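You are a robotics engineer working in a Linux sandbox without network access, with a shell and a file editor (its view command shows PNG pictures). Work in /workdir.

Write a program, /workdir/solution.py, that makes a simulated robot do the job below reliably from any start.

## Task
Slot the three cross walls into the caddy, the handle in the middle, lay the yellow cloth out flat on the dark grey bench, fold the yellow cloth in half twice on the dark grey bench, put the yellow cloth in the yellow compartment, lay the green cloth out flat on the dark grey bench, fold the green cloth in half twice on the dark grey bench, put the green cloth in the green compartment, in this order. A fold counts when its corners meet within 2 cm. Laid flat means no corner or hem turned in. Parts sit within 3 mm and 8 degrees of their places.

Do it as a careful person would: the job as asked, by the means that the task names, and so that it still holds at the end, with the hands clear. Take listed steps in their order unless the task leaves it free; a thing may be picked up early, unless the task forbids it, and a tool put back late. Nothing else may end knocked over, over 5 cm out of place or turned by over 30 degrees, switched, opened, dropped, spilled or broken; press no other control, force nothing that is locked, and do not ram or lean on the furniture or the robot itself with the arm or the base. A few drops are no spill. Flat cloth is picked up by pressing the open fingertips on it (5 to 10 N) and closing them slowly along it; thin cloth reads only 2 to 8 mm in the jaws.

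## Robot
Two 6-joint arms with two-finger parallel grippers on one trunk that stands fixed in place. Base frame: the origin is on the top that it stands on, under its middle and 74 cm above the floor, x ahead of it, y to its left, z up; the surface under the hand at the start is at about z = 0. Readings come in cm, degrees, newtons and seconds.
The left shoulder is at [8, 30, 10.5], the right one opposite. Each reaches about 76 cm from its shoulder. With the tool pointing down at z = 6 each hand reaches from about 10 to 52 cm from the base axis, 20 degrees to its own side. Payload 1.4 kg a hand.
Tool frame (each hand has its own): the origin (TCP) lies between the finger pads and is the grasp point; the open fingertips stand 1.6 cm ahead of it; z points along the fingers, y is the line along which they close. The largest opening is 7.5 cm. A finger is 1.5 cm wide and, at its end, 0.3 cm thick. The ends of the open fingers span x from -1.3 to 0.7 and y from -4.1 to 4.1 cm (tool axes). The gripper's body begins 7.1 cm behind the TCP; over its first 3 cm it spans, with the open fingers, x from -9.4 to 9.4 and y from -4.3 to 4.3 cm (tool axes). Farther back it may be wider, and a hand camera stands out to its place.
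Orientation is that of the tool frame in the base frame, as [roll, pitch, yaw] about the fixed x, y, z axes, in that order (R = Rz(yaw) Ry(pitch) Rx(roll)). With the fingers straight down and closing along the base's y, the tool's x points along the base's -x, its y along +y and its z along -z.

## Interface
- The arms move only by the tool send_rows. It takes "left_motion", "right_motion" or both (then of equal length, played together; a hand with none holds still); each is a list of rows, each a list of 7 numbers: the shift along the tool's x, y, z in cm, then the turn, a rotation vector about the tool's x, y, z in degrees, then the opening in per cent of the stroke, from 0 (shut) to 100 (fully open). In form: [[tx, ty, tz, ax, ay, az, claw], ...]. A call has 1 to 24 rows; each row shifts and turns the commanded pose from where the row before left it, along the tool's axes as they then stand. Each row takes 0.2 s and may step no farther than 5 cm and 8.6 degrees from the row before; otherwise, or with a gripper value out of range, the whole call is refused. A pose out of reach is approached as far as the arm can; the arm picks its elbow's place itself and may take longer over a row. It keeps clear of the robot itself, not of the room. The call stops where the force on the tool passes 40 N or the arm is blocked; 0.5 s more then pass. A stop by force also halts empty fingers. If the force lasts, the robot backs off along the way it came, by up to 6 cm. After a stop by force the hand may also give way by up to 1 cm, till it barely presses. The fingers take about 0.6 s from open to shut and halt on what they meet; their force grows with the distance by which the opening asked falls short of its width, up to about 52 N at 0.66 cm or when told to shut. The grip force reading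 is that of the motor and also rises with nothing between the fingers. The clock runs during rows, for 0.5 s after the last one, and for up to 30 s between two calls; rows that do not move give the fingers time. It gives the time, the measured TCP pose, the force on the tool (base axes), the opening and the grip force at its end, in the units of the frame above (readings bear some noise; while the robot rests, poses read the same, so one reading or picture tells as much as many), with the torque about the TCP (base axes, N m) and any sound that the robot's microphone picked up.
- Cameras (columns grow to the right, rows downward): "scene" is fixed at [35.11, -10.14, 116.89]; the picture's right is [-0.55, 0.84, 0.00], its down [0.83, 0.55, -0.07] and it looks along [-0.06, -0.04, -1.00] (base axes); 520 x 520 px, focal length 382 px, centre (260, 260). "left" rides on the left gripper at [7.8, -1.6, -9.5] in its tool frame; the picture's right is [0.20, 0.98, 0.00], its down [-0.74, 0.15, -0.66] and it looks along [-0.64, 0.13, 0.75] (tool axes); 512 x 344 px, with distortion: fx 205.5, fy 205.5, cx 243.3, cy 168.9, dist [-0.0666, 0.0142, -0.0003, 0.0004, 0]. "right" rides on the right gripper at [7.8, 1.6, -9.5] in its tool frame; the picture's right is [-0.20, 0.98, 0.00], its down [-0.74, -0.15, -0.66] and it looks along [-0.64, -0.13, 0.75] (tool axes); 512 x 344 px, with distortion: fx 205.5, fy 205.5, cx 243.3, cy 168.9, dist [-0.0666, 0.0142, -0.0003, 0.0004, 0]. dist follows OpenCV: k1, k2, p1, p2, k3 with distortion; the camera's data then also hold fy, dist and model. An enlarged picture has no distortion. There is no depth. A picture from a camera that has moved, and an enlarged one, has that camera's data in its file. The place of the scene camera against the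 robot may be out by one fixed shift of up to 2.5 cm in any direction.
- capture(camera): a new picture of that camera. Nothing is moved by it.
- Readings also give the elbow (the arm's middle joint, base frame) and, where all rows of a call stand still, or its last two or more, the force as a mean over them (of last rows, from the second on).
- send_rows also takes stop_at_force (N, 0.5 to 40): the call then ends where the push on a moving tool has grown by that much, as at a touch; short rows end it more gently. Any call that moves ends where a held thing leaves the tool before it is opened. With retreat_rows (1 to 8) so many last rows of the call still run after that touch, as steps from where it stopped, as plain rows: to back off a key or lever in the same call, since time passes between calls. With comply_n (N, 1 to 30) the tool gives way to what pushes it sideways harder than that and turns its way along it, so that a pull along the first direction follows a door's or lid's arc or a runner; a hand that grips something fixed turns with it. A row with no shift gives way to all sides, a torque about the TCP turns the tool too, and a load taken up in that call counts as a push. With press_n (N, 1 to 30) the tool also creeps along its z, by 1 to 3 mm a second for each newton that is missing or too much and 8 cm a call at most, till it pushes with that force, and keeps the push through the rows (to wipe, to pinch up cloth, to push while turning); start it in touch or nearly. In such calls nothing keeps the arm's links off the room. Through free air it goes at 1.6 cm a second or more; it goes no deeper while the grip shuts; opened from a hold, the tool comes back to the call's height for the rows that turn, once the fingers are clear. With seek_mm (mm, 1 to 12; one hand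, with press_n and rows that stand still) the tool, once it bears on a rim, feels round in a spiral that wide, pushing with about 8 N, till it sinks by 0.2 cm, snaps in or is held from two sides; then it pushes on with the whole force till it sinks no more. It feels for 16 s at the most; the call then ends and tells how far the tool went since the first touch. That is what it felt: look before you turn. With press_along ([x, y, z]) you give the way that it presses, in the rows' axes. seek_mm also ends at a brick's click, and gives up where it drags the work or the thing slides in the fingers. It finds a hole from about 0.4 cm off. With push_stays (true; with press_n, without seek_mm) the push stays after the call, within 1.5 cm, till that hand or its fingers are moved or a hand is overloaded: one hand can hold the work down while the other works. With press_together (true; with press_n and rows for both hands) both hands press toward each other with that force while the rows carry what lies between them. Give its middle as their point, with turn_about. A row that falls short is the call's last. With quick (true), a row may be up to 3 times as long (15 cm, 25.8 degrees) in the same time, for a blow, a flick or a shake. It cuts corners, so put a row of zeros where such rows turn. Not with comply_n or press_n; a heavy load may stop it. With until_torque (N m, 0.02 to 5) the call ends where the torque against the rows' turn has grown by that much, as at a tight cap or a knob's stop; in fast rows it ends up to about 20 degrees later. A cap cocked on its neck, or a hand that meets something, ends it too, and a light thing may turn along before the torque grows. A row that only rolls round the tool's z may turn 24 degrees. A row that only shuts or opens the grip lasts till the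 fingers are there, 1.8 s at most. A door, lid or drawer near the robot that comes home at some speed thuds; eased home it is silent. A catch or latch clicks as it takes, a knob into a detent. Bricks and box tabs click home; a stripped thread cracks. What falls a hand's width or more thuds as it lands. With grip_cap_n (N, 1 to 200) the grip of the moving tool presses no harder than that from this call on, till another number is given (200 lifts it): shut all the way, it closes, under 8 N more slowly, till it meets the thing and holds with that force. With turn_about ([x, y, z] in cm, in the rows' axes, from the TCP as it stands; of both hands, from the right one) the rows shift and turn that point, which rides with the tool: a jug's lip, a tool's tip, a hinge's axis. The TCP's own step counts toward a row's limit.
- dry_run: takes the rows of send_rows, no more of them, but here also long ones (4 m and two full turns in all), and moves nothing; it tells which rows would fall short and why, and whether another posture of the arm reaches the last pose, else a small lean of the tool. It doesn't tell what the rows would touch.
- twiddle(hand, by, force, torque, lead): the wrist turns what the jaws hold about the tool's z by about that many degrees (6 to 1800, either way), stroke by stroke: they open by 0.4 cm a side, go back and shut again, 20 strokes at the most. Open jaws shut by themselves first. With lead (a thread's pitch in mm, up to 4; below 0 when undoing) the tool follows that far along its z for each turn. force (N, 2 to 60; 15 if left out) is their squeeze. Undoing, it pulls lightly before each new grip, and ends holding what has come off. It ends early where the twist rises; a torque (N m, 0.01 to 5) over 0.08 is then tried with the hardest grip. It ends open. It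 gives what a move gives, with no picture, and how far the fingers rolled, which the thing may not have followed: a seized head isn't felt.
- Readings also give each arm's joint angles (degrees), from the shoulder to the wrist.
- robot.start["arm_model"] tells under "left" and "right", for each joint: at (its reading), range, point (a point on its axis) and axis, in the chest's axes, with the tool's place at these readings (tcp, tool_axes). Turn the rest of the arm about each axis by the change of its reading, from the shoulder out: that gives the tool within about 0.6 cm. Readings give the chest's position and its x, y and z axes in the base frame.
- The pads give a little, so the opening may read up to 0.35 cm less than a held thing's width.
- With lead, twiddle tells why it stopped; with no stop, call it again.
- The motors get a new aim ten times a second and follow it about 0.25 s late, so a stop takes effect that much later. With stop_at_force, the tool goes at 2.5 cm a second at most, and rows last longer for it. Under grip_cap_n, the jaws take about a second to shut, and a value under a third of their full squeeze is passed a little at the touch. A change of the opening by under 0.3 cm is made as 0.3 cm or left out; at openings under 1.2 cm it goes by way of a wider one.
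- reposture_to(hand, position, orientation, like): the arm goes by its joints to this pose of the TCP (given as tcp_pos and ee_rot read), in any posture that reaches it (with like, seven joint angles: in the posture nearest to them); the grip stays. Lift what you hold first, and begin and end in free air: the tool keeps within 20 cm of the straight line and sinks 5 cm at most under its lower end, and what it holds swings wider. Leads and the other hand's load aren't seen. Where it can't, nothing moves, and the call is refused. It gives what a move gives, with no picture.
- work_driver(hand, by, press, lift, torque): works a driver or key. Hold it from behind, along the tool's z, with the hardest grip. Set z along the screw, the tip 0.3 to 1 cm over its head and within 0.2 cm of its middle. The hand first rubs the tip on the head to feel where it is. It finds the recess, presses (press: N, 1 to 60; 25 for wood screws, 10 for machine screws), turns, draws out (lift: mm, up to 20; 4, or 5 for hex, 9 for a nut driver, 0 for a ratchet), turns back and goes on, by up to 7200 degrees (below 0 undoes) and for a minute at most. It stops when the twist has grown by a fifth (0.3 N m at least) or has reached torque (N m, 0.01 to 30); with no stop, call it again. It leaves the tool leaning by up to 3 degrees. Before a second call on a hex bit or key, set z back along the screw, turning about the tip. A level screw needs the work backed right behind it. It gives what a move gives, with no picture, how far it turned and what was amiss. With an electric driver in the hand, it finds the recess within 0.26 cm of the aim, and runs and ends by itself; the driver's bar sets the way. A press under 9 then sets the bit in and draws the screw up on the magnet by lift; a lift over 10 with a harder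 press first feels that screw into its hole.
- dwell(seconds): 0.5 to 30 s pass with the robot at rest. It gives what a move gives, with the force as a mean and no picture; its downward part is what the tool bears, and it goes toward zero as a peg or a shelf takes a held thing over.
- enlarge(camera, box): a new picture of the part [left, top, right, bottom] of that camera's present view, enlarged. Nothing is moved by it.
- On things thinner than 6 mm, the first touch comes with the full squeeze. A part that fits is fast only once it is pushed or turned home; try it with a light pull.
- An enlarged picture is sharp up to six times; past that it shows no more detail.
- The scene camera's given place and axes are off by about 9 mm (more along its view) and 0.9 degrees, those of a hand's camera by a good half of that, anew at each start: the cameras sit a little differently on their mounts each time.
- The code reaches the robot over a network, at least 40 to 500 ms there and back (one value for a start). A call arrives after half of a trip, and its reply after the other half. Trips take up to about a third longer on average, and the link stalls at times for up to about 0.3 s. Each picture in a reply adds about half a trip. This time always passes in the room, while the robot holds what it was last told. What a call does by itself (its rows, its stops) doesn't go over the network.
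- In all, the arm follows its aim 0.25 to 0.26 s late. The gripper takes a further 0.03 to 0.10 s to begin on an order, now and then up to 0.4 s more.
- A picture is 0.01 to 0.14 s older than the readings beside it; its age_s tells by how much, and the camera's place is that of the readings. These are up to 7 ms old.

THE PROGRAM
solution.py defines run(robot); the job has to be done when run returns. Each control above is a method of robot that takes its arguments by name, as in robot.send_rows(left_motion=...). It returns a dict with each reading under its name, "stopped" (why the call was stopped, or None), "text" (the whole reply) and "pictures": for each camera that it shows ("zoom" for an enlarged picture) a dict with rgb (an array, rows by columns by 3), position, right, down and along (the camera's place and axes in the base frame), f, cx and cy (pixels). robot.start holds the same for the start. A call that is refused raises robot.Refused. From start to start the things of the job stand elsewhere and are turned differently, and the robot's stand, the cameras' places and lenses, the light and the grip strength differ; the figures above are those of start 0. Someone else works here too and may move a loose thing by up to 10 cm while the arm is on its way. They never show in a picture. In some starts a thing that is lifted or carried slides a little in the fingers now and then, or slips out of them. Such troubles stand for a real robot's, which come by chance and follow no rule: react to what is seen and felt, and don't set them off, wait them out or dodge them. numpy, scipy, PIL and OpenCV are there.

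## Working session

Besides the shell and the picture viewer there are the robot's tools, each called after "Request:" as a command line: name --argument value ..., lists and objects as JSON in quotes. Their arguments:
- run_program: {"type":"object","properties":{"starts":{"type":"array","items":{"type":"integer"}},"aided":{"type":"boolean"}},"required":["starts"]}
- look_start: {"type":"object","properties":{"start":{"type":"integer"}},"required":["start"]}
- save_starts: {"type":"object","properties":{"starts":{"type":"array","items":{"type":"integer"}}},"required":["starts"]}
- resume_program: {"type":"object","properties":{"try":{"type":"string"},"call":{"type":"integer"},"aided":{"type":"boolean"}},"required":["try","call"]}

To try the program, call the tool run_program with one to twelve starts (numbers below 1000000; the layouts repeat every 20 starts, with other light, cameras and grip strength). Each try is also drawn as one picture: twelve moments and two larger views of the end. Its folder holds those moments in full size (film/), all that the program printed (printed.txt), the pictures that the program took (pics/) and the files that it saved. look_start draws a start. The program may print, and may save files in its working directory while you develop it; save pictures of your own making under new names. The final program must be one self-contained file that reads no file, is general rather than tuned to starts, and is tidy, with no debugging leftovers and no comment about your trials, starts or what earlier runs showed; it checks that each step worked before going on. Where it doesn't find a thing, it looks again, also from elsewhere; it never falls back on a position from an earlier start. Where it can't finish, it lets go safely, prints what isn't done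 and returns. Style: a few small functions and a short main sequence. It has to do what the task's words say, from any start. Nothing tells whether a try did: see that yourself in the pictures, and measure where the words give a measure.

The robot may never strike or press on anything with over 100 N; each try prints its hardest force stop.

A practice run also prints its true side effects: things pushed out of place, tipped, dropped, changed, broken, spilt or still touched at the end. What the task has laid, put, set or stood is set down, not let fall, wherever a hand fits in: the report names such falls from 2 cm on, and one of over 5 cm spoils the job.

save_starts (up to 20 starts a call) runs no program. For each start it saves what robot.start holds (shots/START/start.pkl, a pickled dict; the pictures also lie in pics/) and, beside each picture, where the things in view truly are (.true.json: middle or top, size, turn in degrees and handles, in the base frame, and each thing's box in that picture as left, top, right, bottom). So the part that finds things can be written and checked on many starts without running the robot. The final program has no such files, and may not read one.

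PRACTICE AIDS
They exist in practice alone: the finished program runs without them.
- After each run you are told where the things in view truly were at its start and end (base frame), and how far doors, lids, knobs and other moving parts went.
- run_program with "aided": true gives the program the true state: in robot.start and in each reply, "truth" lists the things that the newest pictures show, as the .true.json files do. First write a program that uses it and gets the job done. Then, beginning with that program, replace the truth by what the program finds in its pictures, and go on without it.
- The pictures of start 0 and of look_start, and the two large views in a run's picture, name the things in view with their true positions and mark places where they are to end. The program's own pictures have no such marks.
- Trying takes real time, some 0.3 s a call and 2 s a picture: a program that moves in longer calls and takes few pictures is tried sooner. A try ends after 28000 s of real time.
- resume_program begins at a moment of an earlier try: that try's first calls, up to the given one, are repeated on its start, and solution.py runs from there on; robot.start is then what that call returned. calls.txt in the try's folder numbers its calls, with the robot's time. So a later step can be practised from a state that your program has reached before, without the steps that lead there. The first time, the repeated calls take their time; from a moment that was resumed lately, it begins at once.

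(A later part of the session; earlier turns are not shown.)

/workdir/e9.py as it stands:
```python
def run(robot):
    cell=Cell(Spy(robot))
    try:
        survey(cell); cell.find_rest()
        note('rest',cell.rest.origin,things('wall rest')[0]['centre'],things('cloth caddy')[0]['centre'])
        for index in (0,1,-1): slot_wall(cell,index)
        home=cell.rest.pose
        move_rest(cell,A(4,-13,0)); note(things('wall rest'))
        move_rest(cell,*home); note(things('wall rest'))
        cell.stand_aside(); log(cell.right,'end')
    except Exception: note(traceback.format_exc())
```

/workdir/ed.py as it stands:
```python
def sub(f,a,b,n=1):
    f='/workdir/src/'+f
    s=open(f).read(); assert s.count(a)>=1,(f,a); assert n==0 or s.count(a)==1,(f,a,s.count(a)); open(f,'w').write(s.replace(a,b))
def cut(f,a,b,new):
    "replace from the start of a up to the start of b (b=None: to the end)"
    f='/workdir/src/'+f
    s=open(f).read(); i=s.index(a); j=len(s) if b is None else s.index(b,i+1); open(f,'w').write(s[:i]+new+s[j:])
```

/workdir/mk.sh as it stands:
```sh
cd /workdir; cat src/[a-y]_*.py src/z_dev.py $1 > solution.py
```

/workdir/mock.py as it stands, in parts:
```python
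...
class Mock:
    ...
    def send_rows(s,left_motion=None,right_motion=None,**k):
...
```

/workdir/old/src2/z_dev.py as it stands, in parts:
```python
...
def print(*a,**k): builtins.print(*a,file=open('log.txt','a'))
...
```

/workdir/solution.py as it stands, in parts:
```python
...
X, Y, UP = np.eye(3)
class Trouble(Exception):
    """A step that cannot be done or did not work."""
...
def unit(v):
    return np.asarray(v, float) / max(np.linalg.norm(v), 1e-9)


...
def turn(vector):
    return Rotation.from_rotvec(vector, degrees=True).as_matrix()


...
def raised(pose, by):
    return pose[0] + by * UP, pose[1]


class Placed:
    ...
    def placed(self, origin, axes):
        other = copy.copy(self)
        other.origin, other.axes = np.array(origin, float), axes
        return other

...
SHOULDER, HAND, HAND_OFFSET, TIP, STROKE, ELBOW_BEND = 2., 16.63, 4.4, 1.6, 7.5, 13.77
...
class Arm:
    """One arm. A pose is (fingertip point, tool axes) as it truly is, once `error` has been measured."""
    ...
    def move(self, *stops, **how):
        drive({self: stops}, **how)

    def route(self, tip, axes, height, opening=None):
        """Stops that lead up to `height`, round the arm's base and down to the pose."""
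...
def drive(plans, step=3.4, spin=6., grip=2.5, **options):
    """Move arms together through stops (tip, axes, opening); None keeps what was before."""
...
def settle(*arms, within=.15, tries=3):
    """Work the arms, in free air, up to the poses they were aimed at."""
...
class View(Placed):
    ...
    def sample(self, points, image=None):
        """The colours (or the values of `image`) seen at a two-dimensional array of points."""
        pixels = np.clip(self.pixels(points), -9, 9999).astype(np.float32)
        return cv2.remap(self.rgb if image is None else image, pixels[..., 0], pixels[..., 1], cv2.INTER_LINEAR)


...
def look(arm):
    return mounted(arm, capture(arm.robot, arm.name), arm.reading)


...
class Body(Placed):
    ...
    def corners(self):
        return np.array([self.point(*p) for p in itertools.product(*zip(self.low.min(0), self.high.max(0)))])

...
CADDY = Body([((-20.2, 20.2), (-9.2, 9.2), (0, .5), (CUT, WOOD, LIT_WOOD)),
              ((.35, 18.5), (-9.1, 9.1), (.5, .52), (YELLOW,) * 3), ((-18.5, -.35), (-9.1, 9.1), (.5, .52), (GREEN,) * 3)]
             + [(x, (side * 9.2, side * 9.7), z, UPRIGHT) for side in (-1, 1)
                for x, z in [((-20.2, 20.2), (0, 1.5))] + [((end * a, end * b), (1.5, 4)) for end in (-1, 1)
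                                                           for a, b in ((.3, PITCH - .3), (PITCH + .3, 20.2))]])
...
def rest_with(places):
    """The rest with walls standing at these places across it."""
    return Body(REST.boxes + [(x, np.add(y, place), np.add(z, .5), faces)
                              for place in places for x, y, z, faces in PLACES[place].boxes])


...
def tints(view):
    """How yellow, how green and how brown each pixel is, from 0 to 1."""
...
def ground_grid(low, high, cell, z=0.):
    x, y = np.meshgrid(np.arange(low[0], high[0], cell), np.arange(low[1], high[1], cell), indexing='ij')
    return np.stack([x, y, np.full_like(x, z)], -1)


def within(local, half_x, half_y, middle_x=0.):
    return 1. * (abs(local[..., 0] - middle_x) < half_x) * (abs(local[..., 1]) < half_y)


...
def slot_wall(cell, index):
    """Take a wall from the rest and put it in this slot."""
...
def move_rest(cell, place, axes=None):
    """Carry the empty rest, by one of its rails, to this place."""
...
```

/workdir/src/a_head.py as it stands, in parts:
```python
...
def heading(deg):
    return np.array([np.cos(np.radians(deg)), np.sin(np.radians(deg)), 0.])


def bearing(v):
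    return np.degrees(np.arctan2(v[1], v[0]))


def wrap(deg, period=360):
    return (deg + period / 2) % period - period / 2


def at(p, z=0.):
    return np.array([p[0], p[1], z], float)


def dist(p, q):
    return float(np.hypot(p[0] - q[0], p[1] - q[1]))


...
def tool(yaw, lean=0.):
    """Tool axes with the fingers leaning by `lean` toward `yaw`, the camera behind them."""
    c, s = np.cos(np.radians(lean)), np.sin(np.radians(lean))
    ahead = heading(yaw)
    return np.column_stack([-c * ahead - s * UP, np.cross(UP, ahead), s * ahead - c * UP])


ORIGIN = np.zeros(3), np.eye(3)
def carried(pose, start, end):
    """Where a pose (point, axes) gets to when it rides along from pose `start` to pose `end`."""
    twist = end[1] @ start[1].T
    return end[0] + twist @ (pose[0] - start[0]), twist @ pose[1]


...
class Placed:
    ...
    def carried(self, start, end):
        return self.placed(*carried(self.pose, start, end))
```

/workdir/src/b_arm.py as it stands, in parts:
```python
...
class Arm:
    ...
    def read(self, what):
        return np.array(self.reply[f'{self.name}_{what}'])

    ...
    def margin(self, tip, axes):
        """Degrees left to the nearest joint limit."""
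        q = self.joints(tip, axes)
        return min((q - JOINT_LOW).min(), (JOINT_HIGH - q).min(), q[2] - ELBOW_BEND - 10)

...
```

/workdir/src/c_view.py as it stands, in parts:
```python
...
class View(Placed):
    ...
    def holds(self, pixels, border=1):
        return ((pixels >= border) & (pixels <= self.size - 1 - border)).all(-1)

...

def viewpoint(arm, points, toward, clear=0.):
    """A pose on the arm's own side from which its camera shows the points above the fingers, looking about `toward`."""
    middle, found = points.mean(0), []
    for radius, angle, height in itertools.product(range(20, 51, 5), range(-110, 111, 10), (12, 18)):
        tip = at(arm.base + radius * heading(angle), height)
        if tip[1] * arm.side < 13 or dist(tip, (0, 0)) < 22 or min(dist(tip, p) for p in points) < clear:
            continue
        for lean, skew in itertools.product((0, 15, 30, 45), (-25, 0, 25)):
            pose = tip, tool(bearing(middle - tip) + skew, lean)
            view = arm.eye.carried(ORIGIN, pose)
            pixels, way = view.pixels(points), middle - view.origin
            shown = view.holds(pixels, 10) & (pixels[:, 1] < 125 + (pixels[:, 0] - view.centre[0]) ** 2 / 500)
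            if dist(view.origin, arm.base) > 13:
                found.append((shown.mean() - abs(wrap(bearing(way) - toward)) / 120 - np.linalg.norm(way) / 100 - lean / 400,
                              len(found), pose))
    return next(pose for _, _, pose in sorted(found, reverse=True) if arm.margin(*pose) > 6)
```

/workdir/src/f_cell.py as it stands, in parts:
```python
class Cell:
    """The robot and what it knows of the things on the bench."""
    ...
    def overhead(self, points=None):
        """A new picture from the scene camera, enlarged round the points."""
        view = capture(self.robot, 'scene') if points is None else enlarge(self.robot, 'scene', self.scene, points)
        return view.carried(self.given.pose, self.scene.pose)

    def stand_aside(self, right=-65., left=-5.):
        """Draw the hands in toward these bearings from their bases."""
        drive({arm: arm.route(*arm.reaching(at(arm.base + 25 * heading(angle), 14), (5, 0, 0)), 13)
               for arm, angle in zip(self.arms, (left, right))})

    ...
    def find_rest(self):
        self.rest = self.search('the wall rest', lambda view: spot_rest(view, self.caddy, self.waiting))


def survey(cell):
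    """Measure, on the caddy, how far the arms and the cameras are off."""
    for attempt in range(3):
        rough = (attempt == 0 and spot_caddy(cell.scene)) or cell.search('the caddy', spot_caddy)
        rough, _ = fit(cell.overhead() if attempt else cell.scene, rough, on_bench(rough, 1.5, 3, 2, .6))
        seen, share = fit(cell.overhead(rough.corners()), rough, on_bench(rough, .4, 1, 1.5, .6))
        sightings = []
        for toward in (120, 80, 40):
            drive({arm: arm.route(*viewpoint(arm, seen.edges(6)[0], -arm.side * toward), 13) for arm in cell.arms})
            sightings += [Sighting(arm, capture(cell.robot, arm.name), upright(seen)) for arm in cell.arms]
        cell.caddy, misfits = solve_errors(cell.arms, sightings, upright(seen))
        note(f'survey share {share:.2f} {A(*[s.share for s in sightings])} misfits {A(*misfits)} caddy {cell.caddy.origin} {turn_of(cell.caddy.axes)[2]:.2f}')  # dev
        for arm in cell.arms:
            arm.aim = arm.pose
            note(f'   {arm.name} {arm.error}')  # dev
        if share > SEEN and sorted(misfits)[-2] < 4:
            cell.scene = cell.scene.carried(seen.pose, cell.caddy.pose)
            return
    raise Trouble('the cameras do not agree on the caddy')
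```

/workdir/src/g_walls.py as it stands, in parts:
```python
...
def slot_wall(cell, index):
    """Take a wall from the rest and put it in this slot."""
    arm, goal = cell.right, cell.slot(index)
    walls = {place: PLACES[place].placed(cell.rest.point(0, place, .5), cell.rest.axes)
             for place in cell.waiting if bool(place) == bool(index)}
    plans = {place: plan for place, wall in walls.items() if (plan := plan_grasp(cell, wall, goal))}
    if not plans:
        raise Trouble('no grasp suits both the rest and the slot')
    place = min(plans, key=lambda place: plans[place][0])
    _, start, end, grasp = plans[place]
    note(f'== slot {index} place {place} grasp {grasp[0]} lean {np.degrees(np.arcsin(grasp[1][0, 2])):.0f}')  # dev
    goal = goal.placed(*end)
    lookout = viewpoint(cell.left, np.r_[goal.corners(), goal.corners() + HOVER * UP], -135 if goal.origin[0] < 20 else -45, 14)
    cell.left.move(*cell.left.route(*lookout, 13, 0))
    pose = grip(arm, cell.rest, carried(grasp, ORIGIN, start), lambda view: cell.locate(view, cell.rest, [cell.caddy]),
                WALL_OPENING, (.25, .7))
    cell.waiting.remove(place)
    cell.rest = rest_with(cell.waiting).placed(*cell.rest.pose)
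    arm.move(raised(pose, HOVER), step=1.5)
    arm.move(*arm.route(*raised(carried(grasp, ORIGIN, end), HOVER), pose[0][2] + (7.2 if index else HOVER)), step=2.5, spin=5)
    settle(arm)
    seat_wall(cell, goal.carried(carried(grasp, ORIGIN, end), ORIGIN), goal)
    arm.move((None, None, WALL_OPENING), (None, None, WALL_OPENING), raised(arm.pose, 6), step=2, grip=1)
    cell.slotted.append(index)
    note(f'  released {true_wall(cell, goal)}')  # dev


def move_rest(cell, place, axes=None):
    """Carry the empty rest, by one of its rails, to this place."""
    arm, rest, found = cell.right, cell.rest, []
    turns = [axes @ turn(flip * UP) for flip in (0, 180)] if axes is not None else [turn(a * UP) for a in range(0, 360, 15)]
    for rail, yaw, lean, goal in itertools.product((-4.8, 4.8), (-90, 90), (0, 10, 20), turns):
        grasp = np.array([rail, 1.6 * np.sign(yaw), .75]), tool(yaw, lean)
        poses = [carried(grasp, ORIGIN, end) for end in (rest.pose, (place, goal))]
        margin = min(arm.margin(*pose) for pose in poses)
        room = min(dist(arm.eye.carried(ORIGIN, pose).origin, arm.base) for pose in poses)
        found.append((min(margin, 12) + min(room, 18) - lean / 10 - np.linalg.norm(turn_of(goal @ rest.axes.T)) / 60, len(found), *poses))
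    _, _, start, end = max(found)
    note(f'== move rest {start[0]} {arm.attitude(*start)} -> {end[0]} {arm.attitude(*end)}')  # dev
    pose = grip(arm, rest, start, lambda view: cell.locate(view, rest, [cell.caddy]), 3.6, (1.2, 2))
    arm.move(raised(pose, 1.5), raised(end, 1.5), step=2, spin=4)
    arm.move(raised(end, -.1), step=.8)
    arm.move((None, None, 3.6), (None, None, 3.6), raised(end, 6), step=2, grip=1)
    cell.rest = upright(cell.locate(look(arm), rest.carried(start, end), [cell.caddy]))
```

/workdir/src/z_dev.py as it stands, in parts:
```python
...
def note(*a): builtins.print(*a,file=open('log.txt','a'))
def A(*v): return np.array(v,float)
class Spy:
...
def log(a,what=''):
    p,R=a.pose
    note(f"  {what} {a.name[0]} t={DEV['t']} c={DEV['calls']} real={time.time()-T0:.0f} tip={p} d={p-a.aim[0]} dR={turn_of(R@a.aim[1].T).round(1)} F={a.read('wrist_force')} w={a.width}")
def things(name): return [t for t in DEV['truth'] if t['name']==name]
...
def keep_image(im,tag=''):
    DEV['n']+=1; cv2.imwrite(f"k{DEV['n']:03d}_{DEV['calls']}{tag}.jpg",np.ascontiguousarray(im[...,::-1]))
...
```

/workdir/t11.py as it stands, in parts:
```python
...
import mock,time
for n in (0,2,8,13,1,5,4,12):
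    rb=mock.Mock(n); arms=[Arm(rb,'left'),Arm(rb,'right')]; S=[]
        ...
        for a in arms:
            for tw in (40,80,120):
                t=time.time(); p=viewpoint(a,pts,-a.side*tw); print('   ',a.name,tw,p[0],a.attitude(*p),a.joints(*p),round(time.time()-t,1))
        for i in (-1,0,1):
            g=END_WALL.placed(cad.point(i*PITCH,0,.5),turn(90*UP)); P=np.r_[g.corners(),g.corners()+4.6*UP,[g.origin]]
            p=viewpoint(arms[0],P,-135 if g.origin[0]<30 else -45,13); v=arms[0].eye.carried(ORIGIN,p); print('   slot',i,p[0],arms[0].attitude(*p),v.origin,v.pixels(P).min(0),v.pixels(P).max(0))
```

```bash
cd /workdir; python3 - <<'E'
from ed import *
cut('c_view.py','def viewpoint(',None,'''def viewpoint(arm, points, toward, leans=(10, 25, 40), clear=0.):
    """A pose on the arm's own side from which its camera shows the points above the fingers, looking about `toward`."""
    middle, found = points.mean(0), []
    for radius, angle, height in itertools.product(range(20, 51, 5), range(-110, 111, 10), (12, 18)):
        tip = at(arm.base + radius * heading(angle), height)
        if tip[1] * arm.side < 13 or dist(tip, (0, 0)) < 22 or min(dist(tip, p) for p in points) < clear:
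            continue
        for lean, skew in itertools.product(leans, (-25, 0, 25)):
            pose = tip, tool(bearing(middle - tip) + skew, lean)
            view = arm.eye.carried(ORIGIN, pose)
            pixels, way = view.pixels(points), middle - view.origin
            shown = view.holds(pixels, 10) & (pixels[:, 1] < np.clip(abs(pixels[:, 0] - view.centre[0]) + 90, 125, 230))
            if dist(view.origin, arm.base) > 13:
                found.append((shown.mean() - abs(wrap(bearing(way) - toward)) / 60 - np.linalg.norm(way) / 100, len(found), pose))
    return next(pose for _, _, pose in sorted(found, reverse=True) if arm.margin(*pose) > 6)
''')
sub('f_cell.py',"        for toward in (120, 80, 40):","        for toward, lean in ((115, 15), (80, 40), (40, 10)):")
sub('f_cell.py',"-arm.side * toward), 13)","-arm.side * toward, [lean]), 13)")
sub('g_walls.py',"-135 if goal.origin[0] < 20 else -45, 14)","-130 if goal.origin[0] < 29 else -50, clear=13)")
s=open('/workdir/t11.py').read()
s=s.replace("for n in (0,2,8,13,1,5,4,12)","for n in (0,2)").replace("for tw in (40,80,120)","for tw,le in ((115,15),(80,40),(40,10))").replace("-a.side*tw)","-a.side*tw,[le])").replace("-135 if g.origin[0]<30 else -45,13","-130 if g.origin[0]<29 else -50,clear=13")
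open('/workdir/t11.py','w').write(s)
E
python3 t11.py | grep -v "^     \["; sh mk.sh e9.py; python3 mock.py 1 400
```

```text
0 [-0.08  0.2   0.  ] 0.8 [0.95 1.16 0.84 1.21 0.52 0.66] 0.7723557949066162
    left 115 [38.89 18.03 12.  ] [ 3.4  14.62 76.76] [-19.76  16.18  82.09  77.33 -15.35  77.92] 0.2
    left 80 [27.65 17.5  12.  ] [16.44 36.99 63.87] [-11.24  -8.76 113.24  73.02 -40.69  88.53] 0.2
    left 40 [25.15 13.93 18.  ] [ 9.86 -1.69 -9.61] [-40.14  -2.6   89.71  81.96   0.98  -8.84] 0.2
    right 115 [ 38.89 -18.03  12.  ] [  6.81 -13.4  -62.74] [ 19.8   15.12  83.71  74.29  12.26 -61.29] 0.2
    right 80 [ 25.15 -13.93  18.  ] [ 23.83 -33.13 -51.07] [ 21.72 -13.18 103.47  78.62  37.53 -71.  ] 0.2
    right 40 [ 25.15 -13.93  12.  ] [ 9.9  -1.43 -8.12] [ 40.86  -4.59 105.58  69.     0.12  -5.62] 0.2
   slot -1 [27.65 17.5  12.  ] [ 1.32 24.97 86.87] [31.56 28.79 18.79] [110.47  84.82] [207.43 197.88]
   slot 0 [26. 30. 12.] [26.54 31.1  45.96] [16.81 39.6  15.49] [142.93  90.28] [208.15 155.74]
   slot 1 [36. 30. 18.] [34.3  21.98 28.75] [24.31 36.32 21.49] [133.34  74.92] [218.76 126.83]
2 [-0.04  0.06  0.  ] 0.11 [0.91 0.26 0.77 1.19 0.52 0.89] 0.7750959396362305
    left 115 [31.98 15.   12.  ] [-0.59 14.99 92.27] [-28.5    6.48  94.08  80.26 -16.06  90.79] 0.2
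    left 80 [21.32 17.14 12.  ] [26.74 30.94 45.58] [-14.97 -26.75 126.04  70.75 -40.06  71.63] 0.2
    left 40 [25.15 13.93 12.  ] [ 9.45  3.28 18.98] [-40.14  -5.09 106.13  69.31  -4.34  15.81] 0.2
    right 115 [ 38.89 -18.03  12.  ] [  4.3  -14.38 -73.17] [ 18.99  15.18  83.22  76.19  16.01 -71.77] 0.2
    right 80 [ 25.15 -13.93  18.  ] [ 29.55 -28.29 -39.89] [ 21.94 -19.43 108.17  70.75  37.37 -56.88] 0.2
    right 40 [ 25.15 -13.93  12.  ] [  9.25  -3.81 -22.19] [ 40.87  -5.74 106.27  68.81   5.22 -18.9 ] 0.2
   slot -1 [21.32 17.14 12.  ] [ 6.66 24.15 74.06] [24.96 28.4  18.83] [112.3   76.91] [208.49 196.32]
   slot 0 [35.54 24.79 12.  ] [ 7.21 39.45 78.73] [34.29 37.92 15.56] [147.4   59.93] [188.37 160.  ]
   slot 1 [31. 30. 18.] [34.3  21.98 28.75] [19.44 36.36 21.56] [132.89  74.33] [218.46 126.28]
cate share 0.50 moved [0. 0. 0.] [0. 0. 0.]
   wall share 0.50 moved [0. 0. 0.] [0. 0. 0.]
  seated off [0.09 0.57 1.33] true [ -9.1  -18.2    0.05] yaw 65 tilt 0 z [0.5, 4.0] caddy [31.0, 5.5] 90.0
Traceback (most recent call last):
  File "<string>", line 950, in run
  File "<string>", line 884, in slot_wall
  File "<string>", line 860, in seat_wall
Trouble: a wall does not go down in its slot
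```

```bash
cd /workdir; cat > src/h_cloth.py <<'E'


# ---------------------------------------------------------------- seeing the cloths

SIDE, CELL = 28.2, .2
DIAGONALS = np.array([[1, 1, 0], [-1, 1, 0], [-1, -1, 0], [1, -1, 0.]])


class Patch(Placed):
    """A cloth's outline, with the rectangle round it, whose x lies within 45 degrees of the base's."""

    def __init__(self, points):
        self.points, self.area = points, len(points) * CELL ** 2
        middle, _, angle = cv2.minAreaRect(np.float32(points[:, :2]))
        self.origin, self.axes = at(middle), turn(wrap(angle, 90) * UP)
        local = (points - self.origin) @ self.axes
        self.size = np.ptp(local, axis=0)[:2] + CELL
        reach = local @ DIAGONALS.T
        self.corners = np.array([points[r > r.max() - CELL].mean(0) for r in reach.T]) + CELL / 2 * DIAGONALS @ self.axes.T

    @property
    def angle(self):
        return bearing(self.axes[:, 0])


def cloth_patch(cell, view, colour):
    """The largest patch of this colour on the bench, or None."""
    grid = ground_grid((-25, -102), (62, 2), CELL, .15)
    mask = view.sample(grid, tints(view)[colour]) > .5
    for body in (cell.caddy, cell.rest):
        mask &= ~within((grid - body.origin) @ body.axes, *(body.high.max(0)[:2] + 1.2)).astype(bool)
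    labels, count = ndimage.label(ndimage.binary_opening(mask, iterations=2))
    sizes = np.bincount(labels.ravel(), minlength=2)[1:]
    if sizes.max() * CELL ** 2 < 40:
        return None
    return Patch(at([0, 0], -.15) + grid[ndimage.binary_fill_holes(labels == 1 + sizes.argmax())])


def see_cloth(cell, colour, expected):
    """The cloth from above, with the arms out of the way of the place where it is expected."""
    for _ in range(3):
        if expected[1] < -42:
            cell.stand_aside(right=35, radius=36)
        else:
            cell.stand_aside()
        around = expected + 24 * DIAGONALS
        view = cell.overhead(None if expected[1] < -42 else around)
        patch = cloth_patch(cell, view, colour) or cloth_patch(cell, cell.overhead(), colour)
        if patch is None:
            expected = at([30, -85 - expected[1]])
        elif (patch.origin[1] < -42) == (expected[1] < -42):
            note(f'  see {colour} at {patch.origin[:2]} {patch.angle:.1f} size {patch.size} area {patch.area:.0f} {true_cloth(cell, colour, patch)}')  # dev
            keep_patch(view, patch)  # dev
            return patch
        else:
            expected = patch.origin
    raise Trouble(f'the {colour} cloth was not found')


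# ---------------------------------------------------------------- handling the cloths

PINCH = 5.5


def least_lean(arm, stops):
    """The least lean at which the hand reaches all stops (point, yaw), or None."""
    return next((lean for lean in range(0, 41, 5) if all(arm.margin(p, tool(yaw, lean)) > 5 for p, yaw in stops)), None)


def press(spots, opening, depth=1.):
    """Press open fingertips on the bench at a pose for each arm, so that both fingers bear."""
    arms = list(spots)
    drive({arm: arm.route(*raised(pose, 2.5), 9, opening) for arm, pose in spots.items()})
    settle(*arms, within=.2, tries=2)
    drive({arm: [raised(pose, -.5)] for arm, pose in spots.items()}, step=1)
    drive({arm: [(at(arm.aim[0], arm.pose[0][2] - depth),)] for arm in arms})
    steps, last = dict.fromkeys(arms, 1.2), dict.fromkeys(arms, 0.)
    for _ in range(5):
        plans = {}
        for arm in arms:
            axis = unit(np.cross(UP, arm.aim[1][:, 1]))
            moment = arm.read('moment') @ axis
            log(arm, f'level {moment:.2f}')  # dev
            if abs(moment) > .016 * opening and steps[arm] > .4:
                steps[arm] /= 2 if moment * last[arm] < 0 else 1
                plans[arm], last[arm] = [(None, turn(-np.sign(moment) * steps[arm] * axis) @ arm.aim[1])], moment
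        if not plans:
            break
        drive(plans)


def pinch(spots):
    """Gather a ridge of cloth between the fingers at a pose for each arm."""
    press(spots, PINCH)
    openings = [*np.linspace(PINCH, 1.3, 8)[1:], 0]
    for rows in ([[0, 0, .011 * (-1) ** i, 0, 0, 0, 100 * w / STROKE] for i, w in enumerate(openings)], [[0] * 7]):
        reply = next(iter(spots)).robot.send_rows(**{arm.name + '_motion': rows for arm in spots})
    for arm in spots:
        arm.reply, arm.opening = reply, 0
        log(arm, 'pinched')  # dev


def slide(cell, patch, goal, angle):
    """Press on the cloth's middle and slide it round the arm's base to the goal, turning it by `angle`."""
    arm, start = cell.right, patch.origin
    ends = np.array([[dist(p, arm.base), bearing(p - arm.base)] for p in (start, goal)])
    shares = np.linspace(0, 1, int(max(dist(start, goal) / 3, abs(angle) / 6)) + 2)
    path = np.array([at(arm.base + radius * heading(way)) for radius, way in ends[0] + shares[:, None] * (ends[1] - ends[0])])
    found = []
    for yaw in range(-180, 180, 10):
        yaws = yaw + angle * shares
        lean = least_lean(arm, [(p + z * UP, y) for p, y in zip(path[::2], yaws[::2]) for z in (-1, 3)] + [(goal + 3 * UP, yaws[-1])])
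        if lean is not None:
            sideways = np.mean([abs(step @ heading(y + 90)) for step, y in zip(np.diff(path, axis=0), yaws)])
            found.append((sideways + lean / 30, yaw, lean))
    if not found:
        raise Trouble('the cloth is out of reach')
    _, yaw, lean = min(found)
    note(f' slide {start} -> {goal} by {angle:.0f} yaw {yaw} lean {lean}')  # dev
    press({arm: (start, tool(yaw, lean))}, STROKE)
    tip, axes = arm.aim
    arm.move(*[(p + tip[2] * UP, turn(angle * t * UP) @ axes) for p, t in zip(path[1:], shares[1:])], step=1.8, spin=4)
    log(arm, 'slid')  # dev
    arm.move((at(goal, 6),), step=2)


def fold_place(cell):
    return at([cell.right.base[0] + 25, cell.caddy.origin[1] - 14.5 - SIDE / 2])


def lay_flat(cell, colour):
    """Bring the cloth, flat and square, to where both hands reach it."""
    goal, expected = fold_place(cell), at([25, -62])
    for _ in range(5):
        patch = see_cloth(cell, colour, expected)
        if dist(patch.origin, goal) < 2 and abs(patch.angle) < 6:
            return patch
        far = dist(patch.origin, goal) > 20
        expected = goal + (at([1, -6]) if far else 0)
        swing = bearing(expected - cell.right.base) - bearing(patch.origin - cell.right.base)
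        slide(cell, patch, expected, min((-patch.angle, 90 - patch.angle), key=lambda angle: abs(angle - swing / 2)))
    raise Trouble(f'the {colour} cloth could not be laid flat')


LAYING = [(-2, 13.5), (4, 11), (10, 6.5), (15, 2), (17, 1)]  # the ridge's way as a hanging cloth is laid down


def fold(cell, points, yaws, way, start):
    """Pinch a ridge at the points, lift it till both halves hang, and lay them down from `start` along `way`."""
    middle = np.mean(list(points.values()), axis=0)
    path = [start - middle + ahead * way + height * UP for ahead, height in LAYING]
    path = [path[0][2] * UP, *path]
    spots = {}
    for arm, point in points.items():
        lean = least_lean(arm, [(point + shift, yaws[arm]) for shift in (-UP, *path)])
        if lean is None:
            raise Trouble('the fold is out of reach')
        spots[arm] = point, tool(yaws[arm], lean)
        note(f' fold {arm.name} {point} lean {lean}')  # dev
    pinch(spots)
    drive({arm: [(point + shift, axes) for shift in path[:2]] for arm, (point, axes) in spots.items()}, step=1.5)
    for arm in spots: log(arm, 'hung'); look(arm)  # dev
    note('   hung', true_cloth(cell, DEV['colour']))  # dev
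    drive({arm: [(point + shift, axes) for shift in path[2:]] for arm, (point, axes) in spots.items()}, step=1.5)
    look(cell.right); note('   laid', true_cloth(cell, DEV['colour']))  # dev
    drive({arm: [(point + path[-1] + .5 * way, None, 2.5), (point + path[-1] + 2 * way + 5 * UP,)]
           for arm, (point, _) in spots.items()}, step=1.5, grip=1)


def fold_once(cell, colour, patch):
    left, right = patch.corners[:2].mean(0), patch.corners[2:].mean(0)
    across = unit(right - left)
    way = np.cross(UP, across)
    fold(cell, {cell.left: left + 2 * across, cell.right: right - 2 * across}, dict.fromkeys(cell.arms, bearing(across)),
         way, patch.origin - 9 * way)
    return see_cloth(cell, colour, patch.origin)


def fold_twice(cell, colour, patch):
    near, far = patch.corners[1:3].mean(0), patch.corners[[0, 3]].mean(0)
    way = -np.cross(UP, unit(far - near))
    fold(cell, {cell.right: (near + far) / 2}, {cell.right: bearing(far - near)}, way, patch.origin - 9 * way)
    return see_cloth(cell, colour, patch.origin)
E
cat >> src/z_dev.py <<'E'
def true_cloth(cell,colour,patch=None):
    T=things(colour+' cloth'); C=things('cloth caddy') or [DEV.get('cad')]
    if not T: return 'unseen'
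    c=DEV['cad']=C[0]; t=T[0]
    P=np.array([carried((A(*p),np.eye(3)),(at(c['centre']),turn(wrap(c['yaw']-90,180)*UP)),cell.caddy.pose)[0] for p in t['own_corners']])
    D=sorted(np.linalg.norm(a-b) for a,b in itertools.combinations(P,2))
    s=f"TRUE open {t['lies_open']} top {t['top_z']} d {A(*D).round(1)} corners {' '.join(str(p.round(1)) for p in P)}"
    if patch is not None and D[0]>20: s+=f" err {A(*[min(dist(p,q) for p in P) for q in patch.corners]).round(1)}"
    return s
def keep_patch(v,patch):
    g=ground_grid(patch.origin-22,patch.origin+22,.11)[::-1,::-1]; im=v.sample(g)
    for c in patch.corners: cv2.circle(im,tuple(int(x) for x in ((g[0,0]-c)[1::-1]/.11)),3,(255,0,255),1)
    keep_image(im,'c')
E
python3 - <<'E'
from ed import *
sub('f_cell.py',"def stand_aside(self, right=-65., left=-5.):","def stand_aside(self, right=-65., left=-5., radius=25.):")
sub('f_cell.py',"arm.base + 25 * heading(angle)","arm.base + radius * heading(angle)")
E
cat > e9.py <<'E'
def run(robot):
    cell=Cell(Spy(robot))
    try:
        survey(cell); cell.find_rest()
        note('rest',cell.rest.origin,things('wall rest')[0]['centre'],things('cloth caddy')[0]['centre'])
        for index in (0,1,-1): slot_wall(cell,index)
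        home=cell.rest.pose
        move_rest(cell,A(4,-13,0)); note(things('wall rest'))
        colour=DEV['colour']='yellow'
        p=lay_flat(cell,colour); p=fold_once(cell,colour,p); p=fold_twice(cell,colour,p)
        log(cell.right,'end')
    except Exception: note(traceback.format_exc())
E
cat > t12.py <<'E'
exec(open('solution.py').read())
import mock,os,sys
os.chdir('/tmp/mock'); os.system('rm -f *'); sys.path.insert(0,'/workdir'); 
for n in (1,2):
    os.chdir('/workdir'); m=mock.Mock(n); os.chdir('/tmp/mock')
    cell=Cell(Spy(m)); cell.caddy=CADDY.placed(at(things('cloth caddy')[0]['centre']),np.eye(3)); cell.rest=rest_with([]).placed(at(things('wall rest')[0]['centre']),turn(-25*UP))
    fit=lambda v,b,w,o=(),**k:(b,.5)
    Arm.width=property(lambda a: 1.5)
    home=cell.rest.pose; move_rest(cell,A(4,-13,0)); move_rest(cell,*home)
    for colour in ('yellow','green'):
        DEV['colour']=colour; t=time.time()
        p=see_cloth(cell,colour,A(25,-62,0)); slide(cell,p,fold_place(cell),-p.angle); note('time',time.time()-t)
    see=see_cloth; see_cloth=lambda *a:None
    g=ground_grid((17,-37),(45,-9),.2).reshape(-1,3); fold_once(cell,colour,Patch(g)); fold_twice(cell,colour,Patch(g[g[:,0]>31]-[5,0,0])); see_cloth=see
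print(open('log.txt').read())
E
sh mk.sh e9.py; python3 t12.py | grep -v "level\|locate\|grip\|hung\|laid\|pinched" | cut -c1-250
```

```text
Traceback (most recent call last):
  File "/workdir/t12.py", line 14, in <module>
    g=ground_grid((17,-37),(45,-9),.2).reshape(-1,3); fold_once(cell,colour,Patch(g)); fold_twice(cell,colour,Patch(g[g[:,0]>31]-[5,0,0])); see_cloth=see
                                                      ~~~~~~~~~^^^^^^^^^^^^^^^^^^^^^^
  File "<string>", line 1080, in fold_once
  File "<string>", line 1063, in fold
Trouble: the fold is out of reach
```

```bash
cd /workdir; cat /tmp/mock/log.txt | grep -v "level\|locate\|grip\|hung\|laid\|pinched" | cut -c1-250; cat > t13.py <<'E'
from lib import *
import mock
rb=mock.Mock(1); R=Arm(rb,'right'); L=Arm(rb,'left')
for a,y,yaws in ((L,-11,(-90,)),(R,-35,(-90,90))):
  for yaw in yaws:
    for x in (20,24,28,31,35,39):
        print(a.name,yaw,x,[[l for l in range(0,50,5) if a.margin(np.array([x,y,z]),tool(yaw,l))>4][:1] for z in (-1,6,11,13.5,15)])
for x in (26,31,35): print(x,[[l for l in range(0,50,5) if R.margin(np.array([x,y,13.5]),tool(0,l))>4][:1] for y in (-14,-23,-31)])
E
python3 t13.py
```

```text
== move rest [ 25.53 -16.18   0.75] [ -0.     0.   -29.71] -> [  4.3  -18.05   0.75] [ -0.     0.   113.08]
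== move rest [  4.3  -18.05   0.75] [ -0.     0.   113.08] -> [ 25.53 -16.18   0.75] [ -0.     0.   -29.71]
  see yellow at [ 40.06 -68.7 ] 5.4 size [28.01 21.84] area 543 TRUE open 1.0 top 0.2 d [28.1 28.1 28.3 28.4 39.7 40.2] corners [ 54.2 -75.4   0.1] [ 52.8 -47.3   0.1] [ 24.5 -48.3   0.1] [ 25.8 -76.4   0.1] err [11.4 12.8  4.1  2.6]
 slide [ 40.06 -68.7    0.  ] -> [ 31.  -23.1   0. ] by -5 yaw -80 lean 15
  slid r t=64.0 c=34 real=1 tip=[ 30.26 -22.9   -1.06] d=[-0.74  0.2   0.05] dR=[ 0.6  0.7 -0.3] F=[-0.5  0.3 -0.4] w=1.5
time 0.3480713367462158
  see green at [ 12.1 -68.5] 9.5 size [30.55 30.42] area 737 TRUE open 1.0 top 0.3 d [28.1 28.1 28.4 28.4 39.7 40.3] corners [ 29.8 -77.7   0.1] [ 25.4 -49.9   0.2] [ -2.7 -53.9   0.1] [  1.7 -81.7   0.1] err [11.4  3.1  3.8  3.1]
 slide [ 12.1 -68.5   0. ] -> [ 31.  -23.1   0. ] by -9 yaw -90 lean 0
  slid r t=93.6 c=46 real=1 tip=[ 30.95 -22.71  -2.26] d=[-0.05  0.39  0.11] dR=[ 0.9 -0.7 -0.2] F=[-0.5  0.3 -0.4] w=1.5
time 0.33927297592163086
 fold left [ 30.85 -11.1    0.  ] lean 25
left -90 20 [[0], [5], [10], [15], [15]]
left -90 24 [[0], [5], [15], [15], [20]]
left -90 28 [[0], [10], [15], [20], [20]]
left -90 31 [[5], [10], [20], [20], [25]]
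left -90 35 [[10], [15], [25], [25], [30]]
left -90 39 [[15], [25], [30], [35], [35]]
right -90 20 [[0], [0], [0], [], []]
right -90 24 [[0], [0], [0], [0], []]
right -90 28 [[0], [0], [0], [0], [10]]
right -90 31 [[0], [0], [0], [0], [5]]
right -90 35 [[0], [0], [0], [0], [15]]
right -90 39 [[0], [0], [0], [0], []]
right 90 20 [[0], [0], [0], [], []]
right 90 24 [[0], [0], [0], [], []]
right 90 28 [[0], [0], [0], [0], []]
right 90 31 [[0], [0], [0], [0], []]
right 90 35 [[0], [0], [0], [0], []]
right 90 39 [[0], [0], [0], [0], []]
26 [[0], [0], [0]]
31 [[0], [0], [0]]
35 [[5], [0], [0]]
```

```bash
cd /workdir; python3 - <<'E'
from ed import *
sub('g_walls.py',"room = min(dist(arm.eye.carried(ORIGIN, pose).origin, arm.base) for pose in poses)","room = min(dist(p, arm.base) for pose in poses for p in (pose[0], arm.eye.carried(ORIGIN, pose).origin))")
sub('h_cloth.py',"cell.right.base[0] + 25","cell.right.base[0] + 26")
cut('h_cloth.py','LAYING = ',None,'''LAYING = [(-2, 13.5, 18), (4, 11, 22), (10, 6.5, 26), (15, 2.2, 30), (17, 1.3, 30)]  # ahead, height and the fingers' tilt


def fold(cell, points, yaws, way, start):
    """Pinch a ridge at the points, lift it till both halves hang, and lay them down from `start` along `way`."""
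    middle, paths = np.mean(list(points.values()), axis=0), {}
    shifts = [(0 * UP, 0), (10 * UP, 10)] + [(start - middle + ahead * way + height * UP, tilt) for ahead, height, tilt in LAYING]
    for arm, point in points.items():
        for lean in range(0, 41, 5):
            paths[arm] = [(point + shift, turn(tilt * np.cross(UP, way)) @ tool(yaws[arm], lean)) for shift, tilt in shifts]
            if min(arm.margin(*pose) for pose in paths[arm]) > 4:
                break
        else:
            raise Trouble('the fold is out of reach')
        note(f' fold {arm.name} {point} lean {lean}', A(*[arm.margin(*pose) for pose in paths[arm]]))  # dev
    pinch({arm: path[0] for arm, path in paths.items()})
    drive({arm: path[1:3] for arm, path in paths.items()}, step=1.5)
    for arm in paths: log(arm, 'hung'); look(arm)  # dev
    note('   hung', true_cloth(cell, DEV['colour']))  # dev
    drive({arm: path[3:] for arm, path in paths.items()}, step=1.5)
    look(cell.right); note('   laid', true_cloth(cell, DEV['colour']))  # dev
    drive({arm: [(path[-1][0] + .5 * way + .5 * UP, None, 2.5), (path[-1][0] + 3.5 * way + 5 * UP,)] for arm, path in paths.items()},
          step=1.5, grip=1)


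def fold_once(cell, colour, patch):
    left, right = patch.corners[:2].mean(0), patch.corners[2:].mean(0)
    across = unit(right - left)
    way = np.cross(across, UP)
    fold(cell, {cell.left: left + 2 * across, cell.right: right - 2 * across}, dict.fromkeys(cell.arms, bearing(across)),
         way, patch.origin - 11 * way)
    return see_cloth(cell, colour, patch.origin)


def fold_twice(cell, colour, patch):
    near, far = patch.corners[1:3].mean(0), patch.corners[[0, 3]].mean(0)
    way = -np.cross(UP, unit(far - near))
    fold(cell, {cell.right: (near + far) / 2}, {cell.right: bearing(far - near)}, way, patch.origin - 7 * way)
    return see_cloth(cell, colour, patch.origin)
''')
E
sed -i 's/(17,-37),(45,-9)/(18,-37),(46,-9)/; s/>31\]-\[5,0,0\]/>32]-[5,0,0]/' t12.py; sh mk.sh e9.py; python3 t12.py | grep "fold\|move\|Err\|Trou" | cut -c1-250
```

```text
== move rest [ 25.53 -16.18   0.75] [ -0.     0.   -29.71] -> [ 5.01 -8.04  0.75] [ -0.     0.   -57.43]
   locate share 0.50 moved [0. 0. 0.] [0. 0. 0.]
   locate share 0.50 moved [0. 0. 0.] [0. 0. 0.]
== move rest [ 5.01 -8.04  0.75] [ -0.     0.   -57.43] -> [ 25.53 -16.18   0.75] [ -0.     0.   -29.71]
   locate share 0.50 moved [0. 0. 0.] [0. 0. 0.]
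   locate share 0.50 moved [0. 0. 0.] [0. 0. 0.]
 fold left [ 31.85 -11.1    0.  ] lean 30 [54.41 42.89 16.57 48.5  65.71 63.46 60.98]
 fold right [ 31.85 -35.1    0.  ] lean 0 [37.91 24.16 25.74 37.2  39.43 21.68 18.18]
 fold right [ 33.95 -23.1    0.  ] lean 0 [35.24 15.27 12.8  16.49 21.55 24.44 23.95]
== move rest [ 27.43 -19.92   0.75] [ -0.     0.   -39.81] -> [ 0.64 -9.21  0.75] [-0.    0.   44.45]
   locate share 0.50 moved [0. 0. 0.] [0. 0. 0.]
   locate share 0.50 moved [0. 0. 0.] [0. 0. 0.]
== move rest [ 0.64 -9.21  0.75] [-0.    0.   44.45] -> [ 27.43 -19.92   0.75] [ -0.     0.   -39.81]
   locate share 0.50 moved [0. 0. 0.] [0. 0. 0.]
   locate share 0.50 moved [0. 0. 0.] [0. 0. 0.]
 fold left [ 31.85 -11.1    0.  ] lean 30 [54.41 42.89 16.57 48.5  65.71 63.46 60.98]
 fold right [ 31.85 -35.1    0.  ] lean 0 [37.91 24.16 25.74 37.2  39.43 21.68 18.18]
 fold right [ 33.95 -23.1    0.  ] lean 0 [35.24 15.27 12.8  16.49 21.55 24.44 23.95]
```

```bash
cd /workdir; python3 - <<'E'
from ed import *
sub('g_walls.py',"room = min(dist(p, arm.base) for pose","room = min(min(dist(p, arm.base), dist(p, (0, 0)) + 5) for pose")
sub('h_cloth.py',"patch.origin - 11 * way","patch.origin - 9 * way")
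E
sed -i 's/A(4,-13,0)/A(6,-13.5,0)/' t12.py e9.py; sh mk.sh e9.py; python3 t12.py | grep "fold\|== move\|Err\|Trou" | cut -c1-250
```

```text
== move rest [ 25.53 -16.18   0.75] [ -0.     0.   -29.71] -> [ 8.26 -8.97  0.75] [ -0.     0.   -51.14]
== move rest [ 8.26 -8.97  0.75] [ -0.     0.   -51.14] -> [ 25.53 -16.18   0.75] [ -0.     0.   -29.71]
 fold left [ 31.85 -11.1    0.  ] lean 25 [46.55 35.11 11.84 42.48 58.82 68.19 66.07]
 fold right [ 31.85 -35.1    0.  ] lean 0 [37.91 24.16 26.36 36.51 36.79 19.93 16.84]
 fold right [ 33.95 -23.1    0.  ] lean 0 [35.24 15.27 12.8  16.49 21.55 24.44 23.95]
== move rest [ 27.43 -19.92   0.75] [ -0.     0.   -39.81] -> [ 2.64 -9.71  0.75] [-0.   0.  39.4]
== move rest [ 2.64 -9.71  0.75] [-0.   0.  39.4] -> [ 27.43 -19.92   0.75] [ -0.     0.   -39.81]
 fold left [ 31.85 -11.1    0.  ] lean 25 [46.55 35.11 11.84 42.48 58.82 68.19 66.07]
 fold right [ 31.85 -35.1    0.  ] lean 0 [37.91 24.16 26.36 36.51 36.79 19.93 16.84]
 fold right [ 33.95 -23.1    0.  ] lean 0 [35.24 15.27 12.8  16.49 21.55 24.44 23.95]
```

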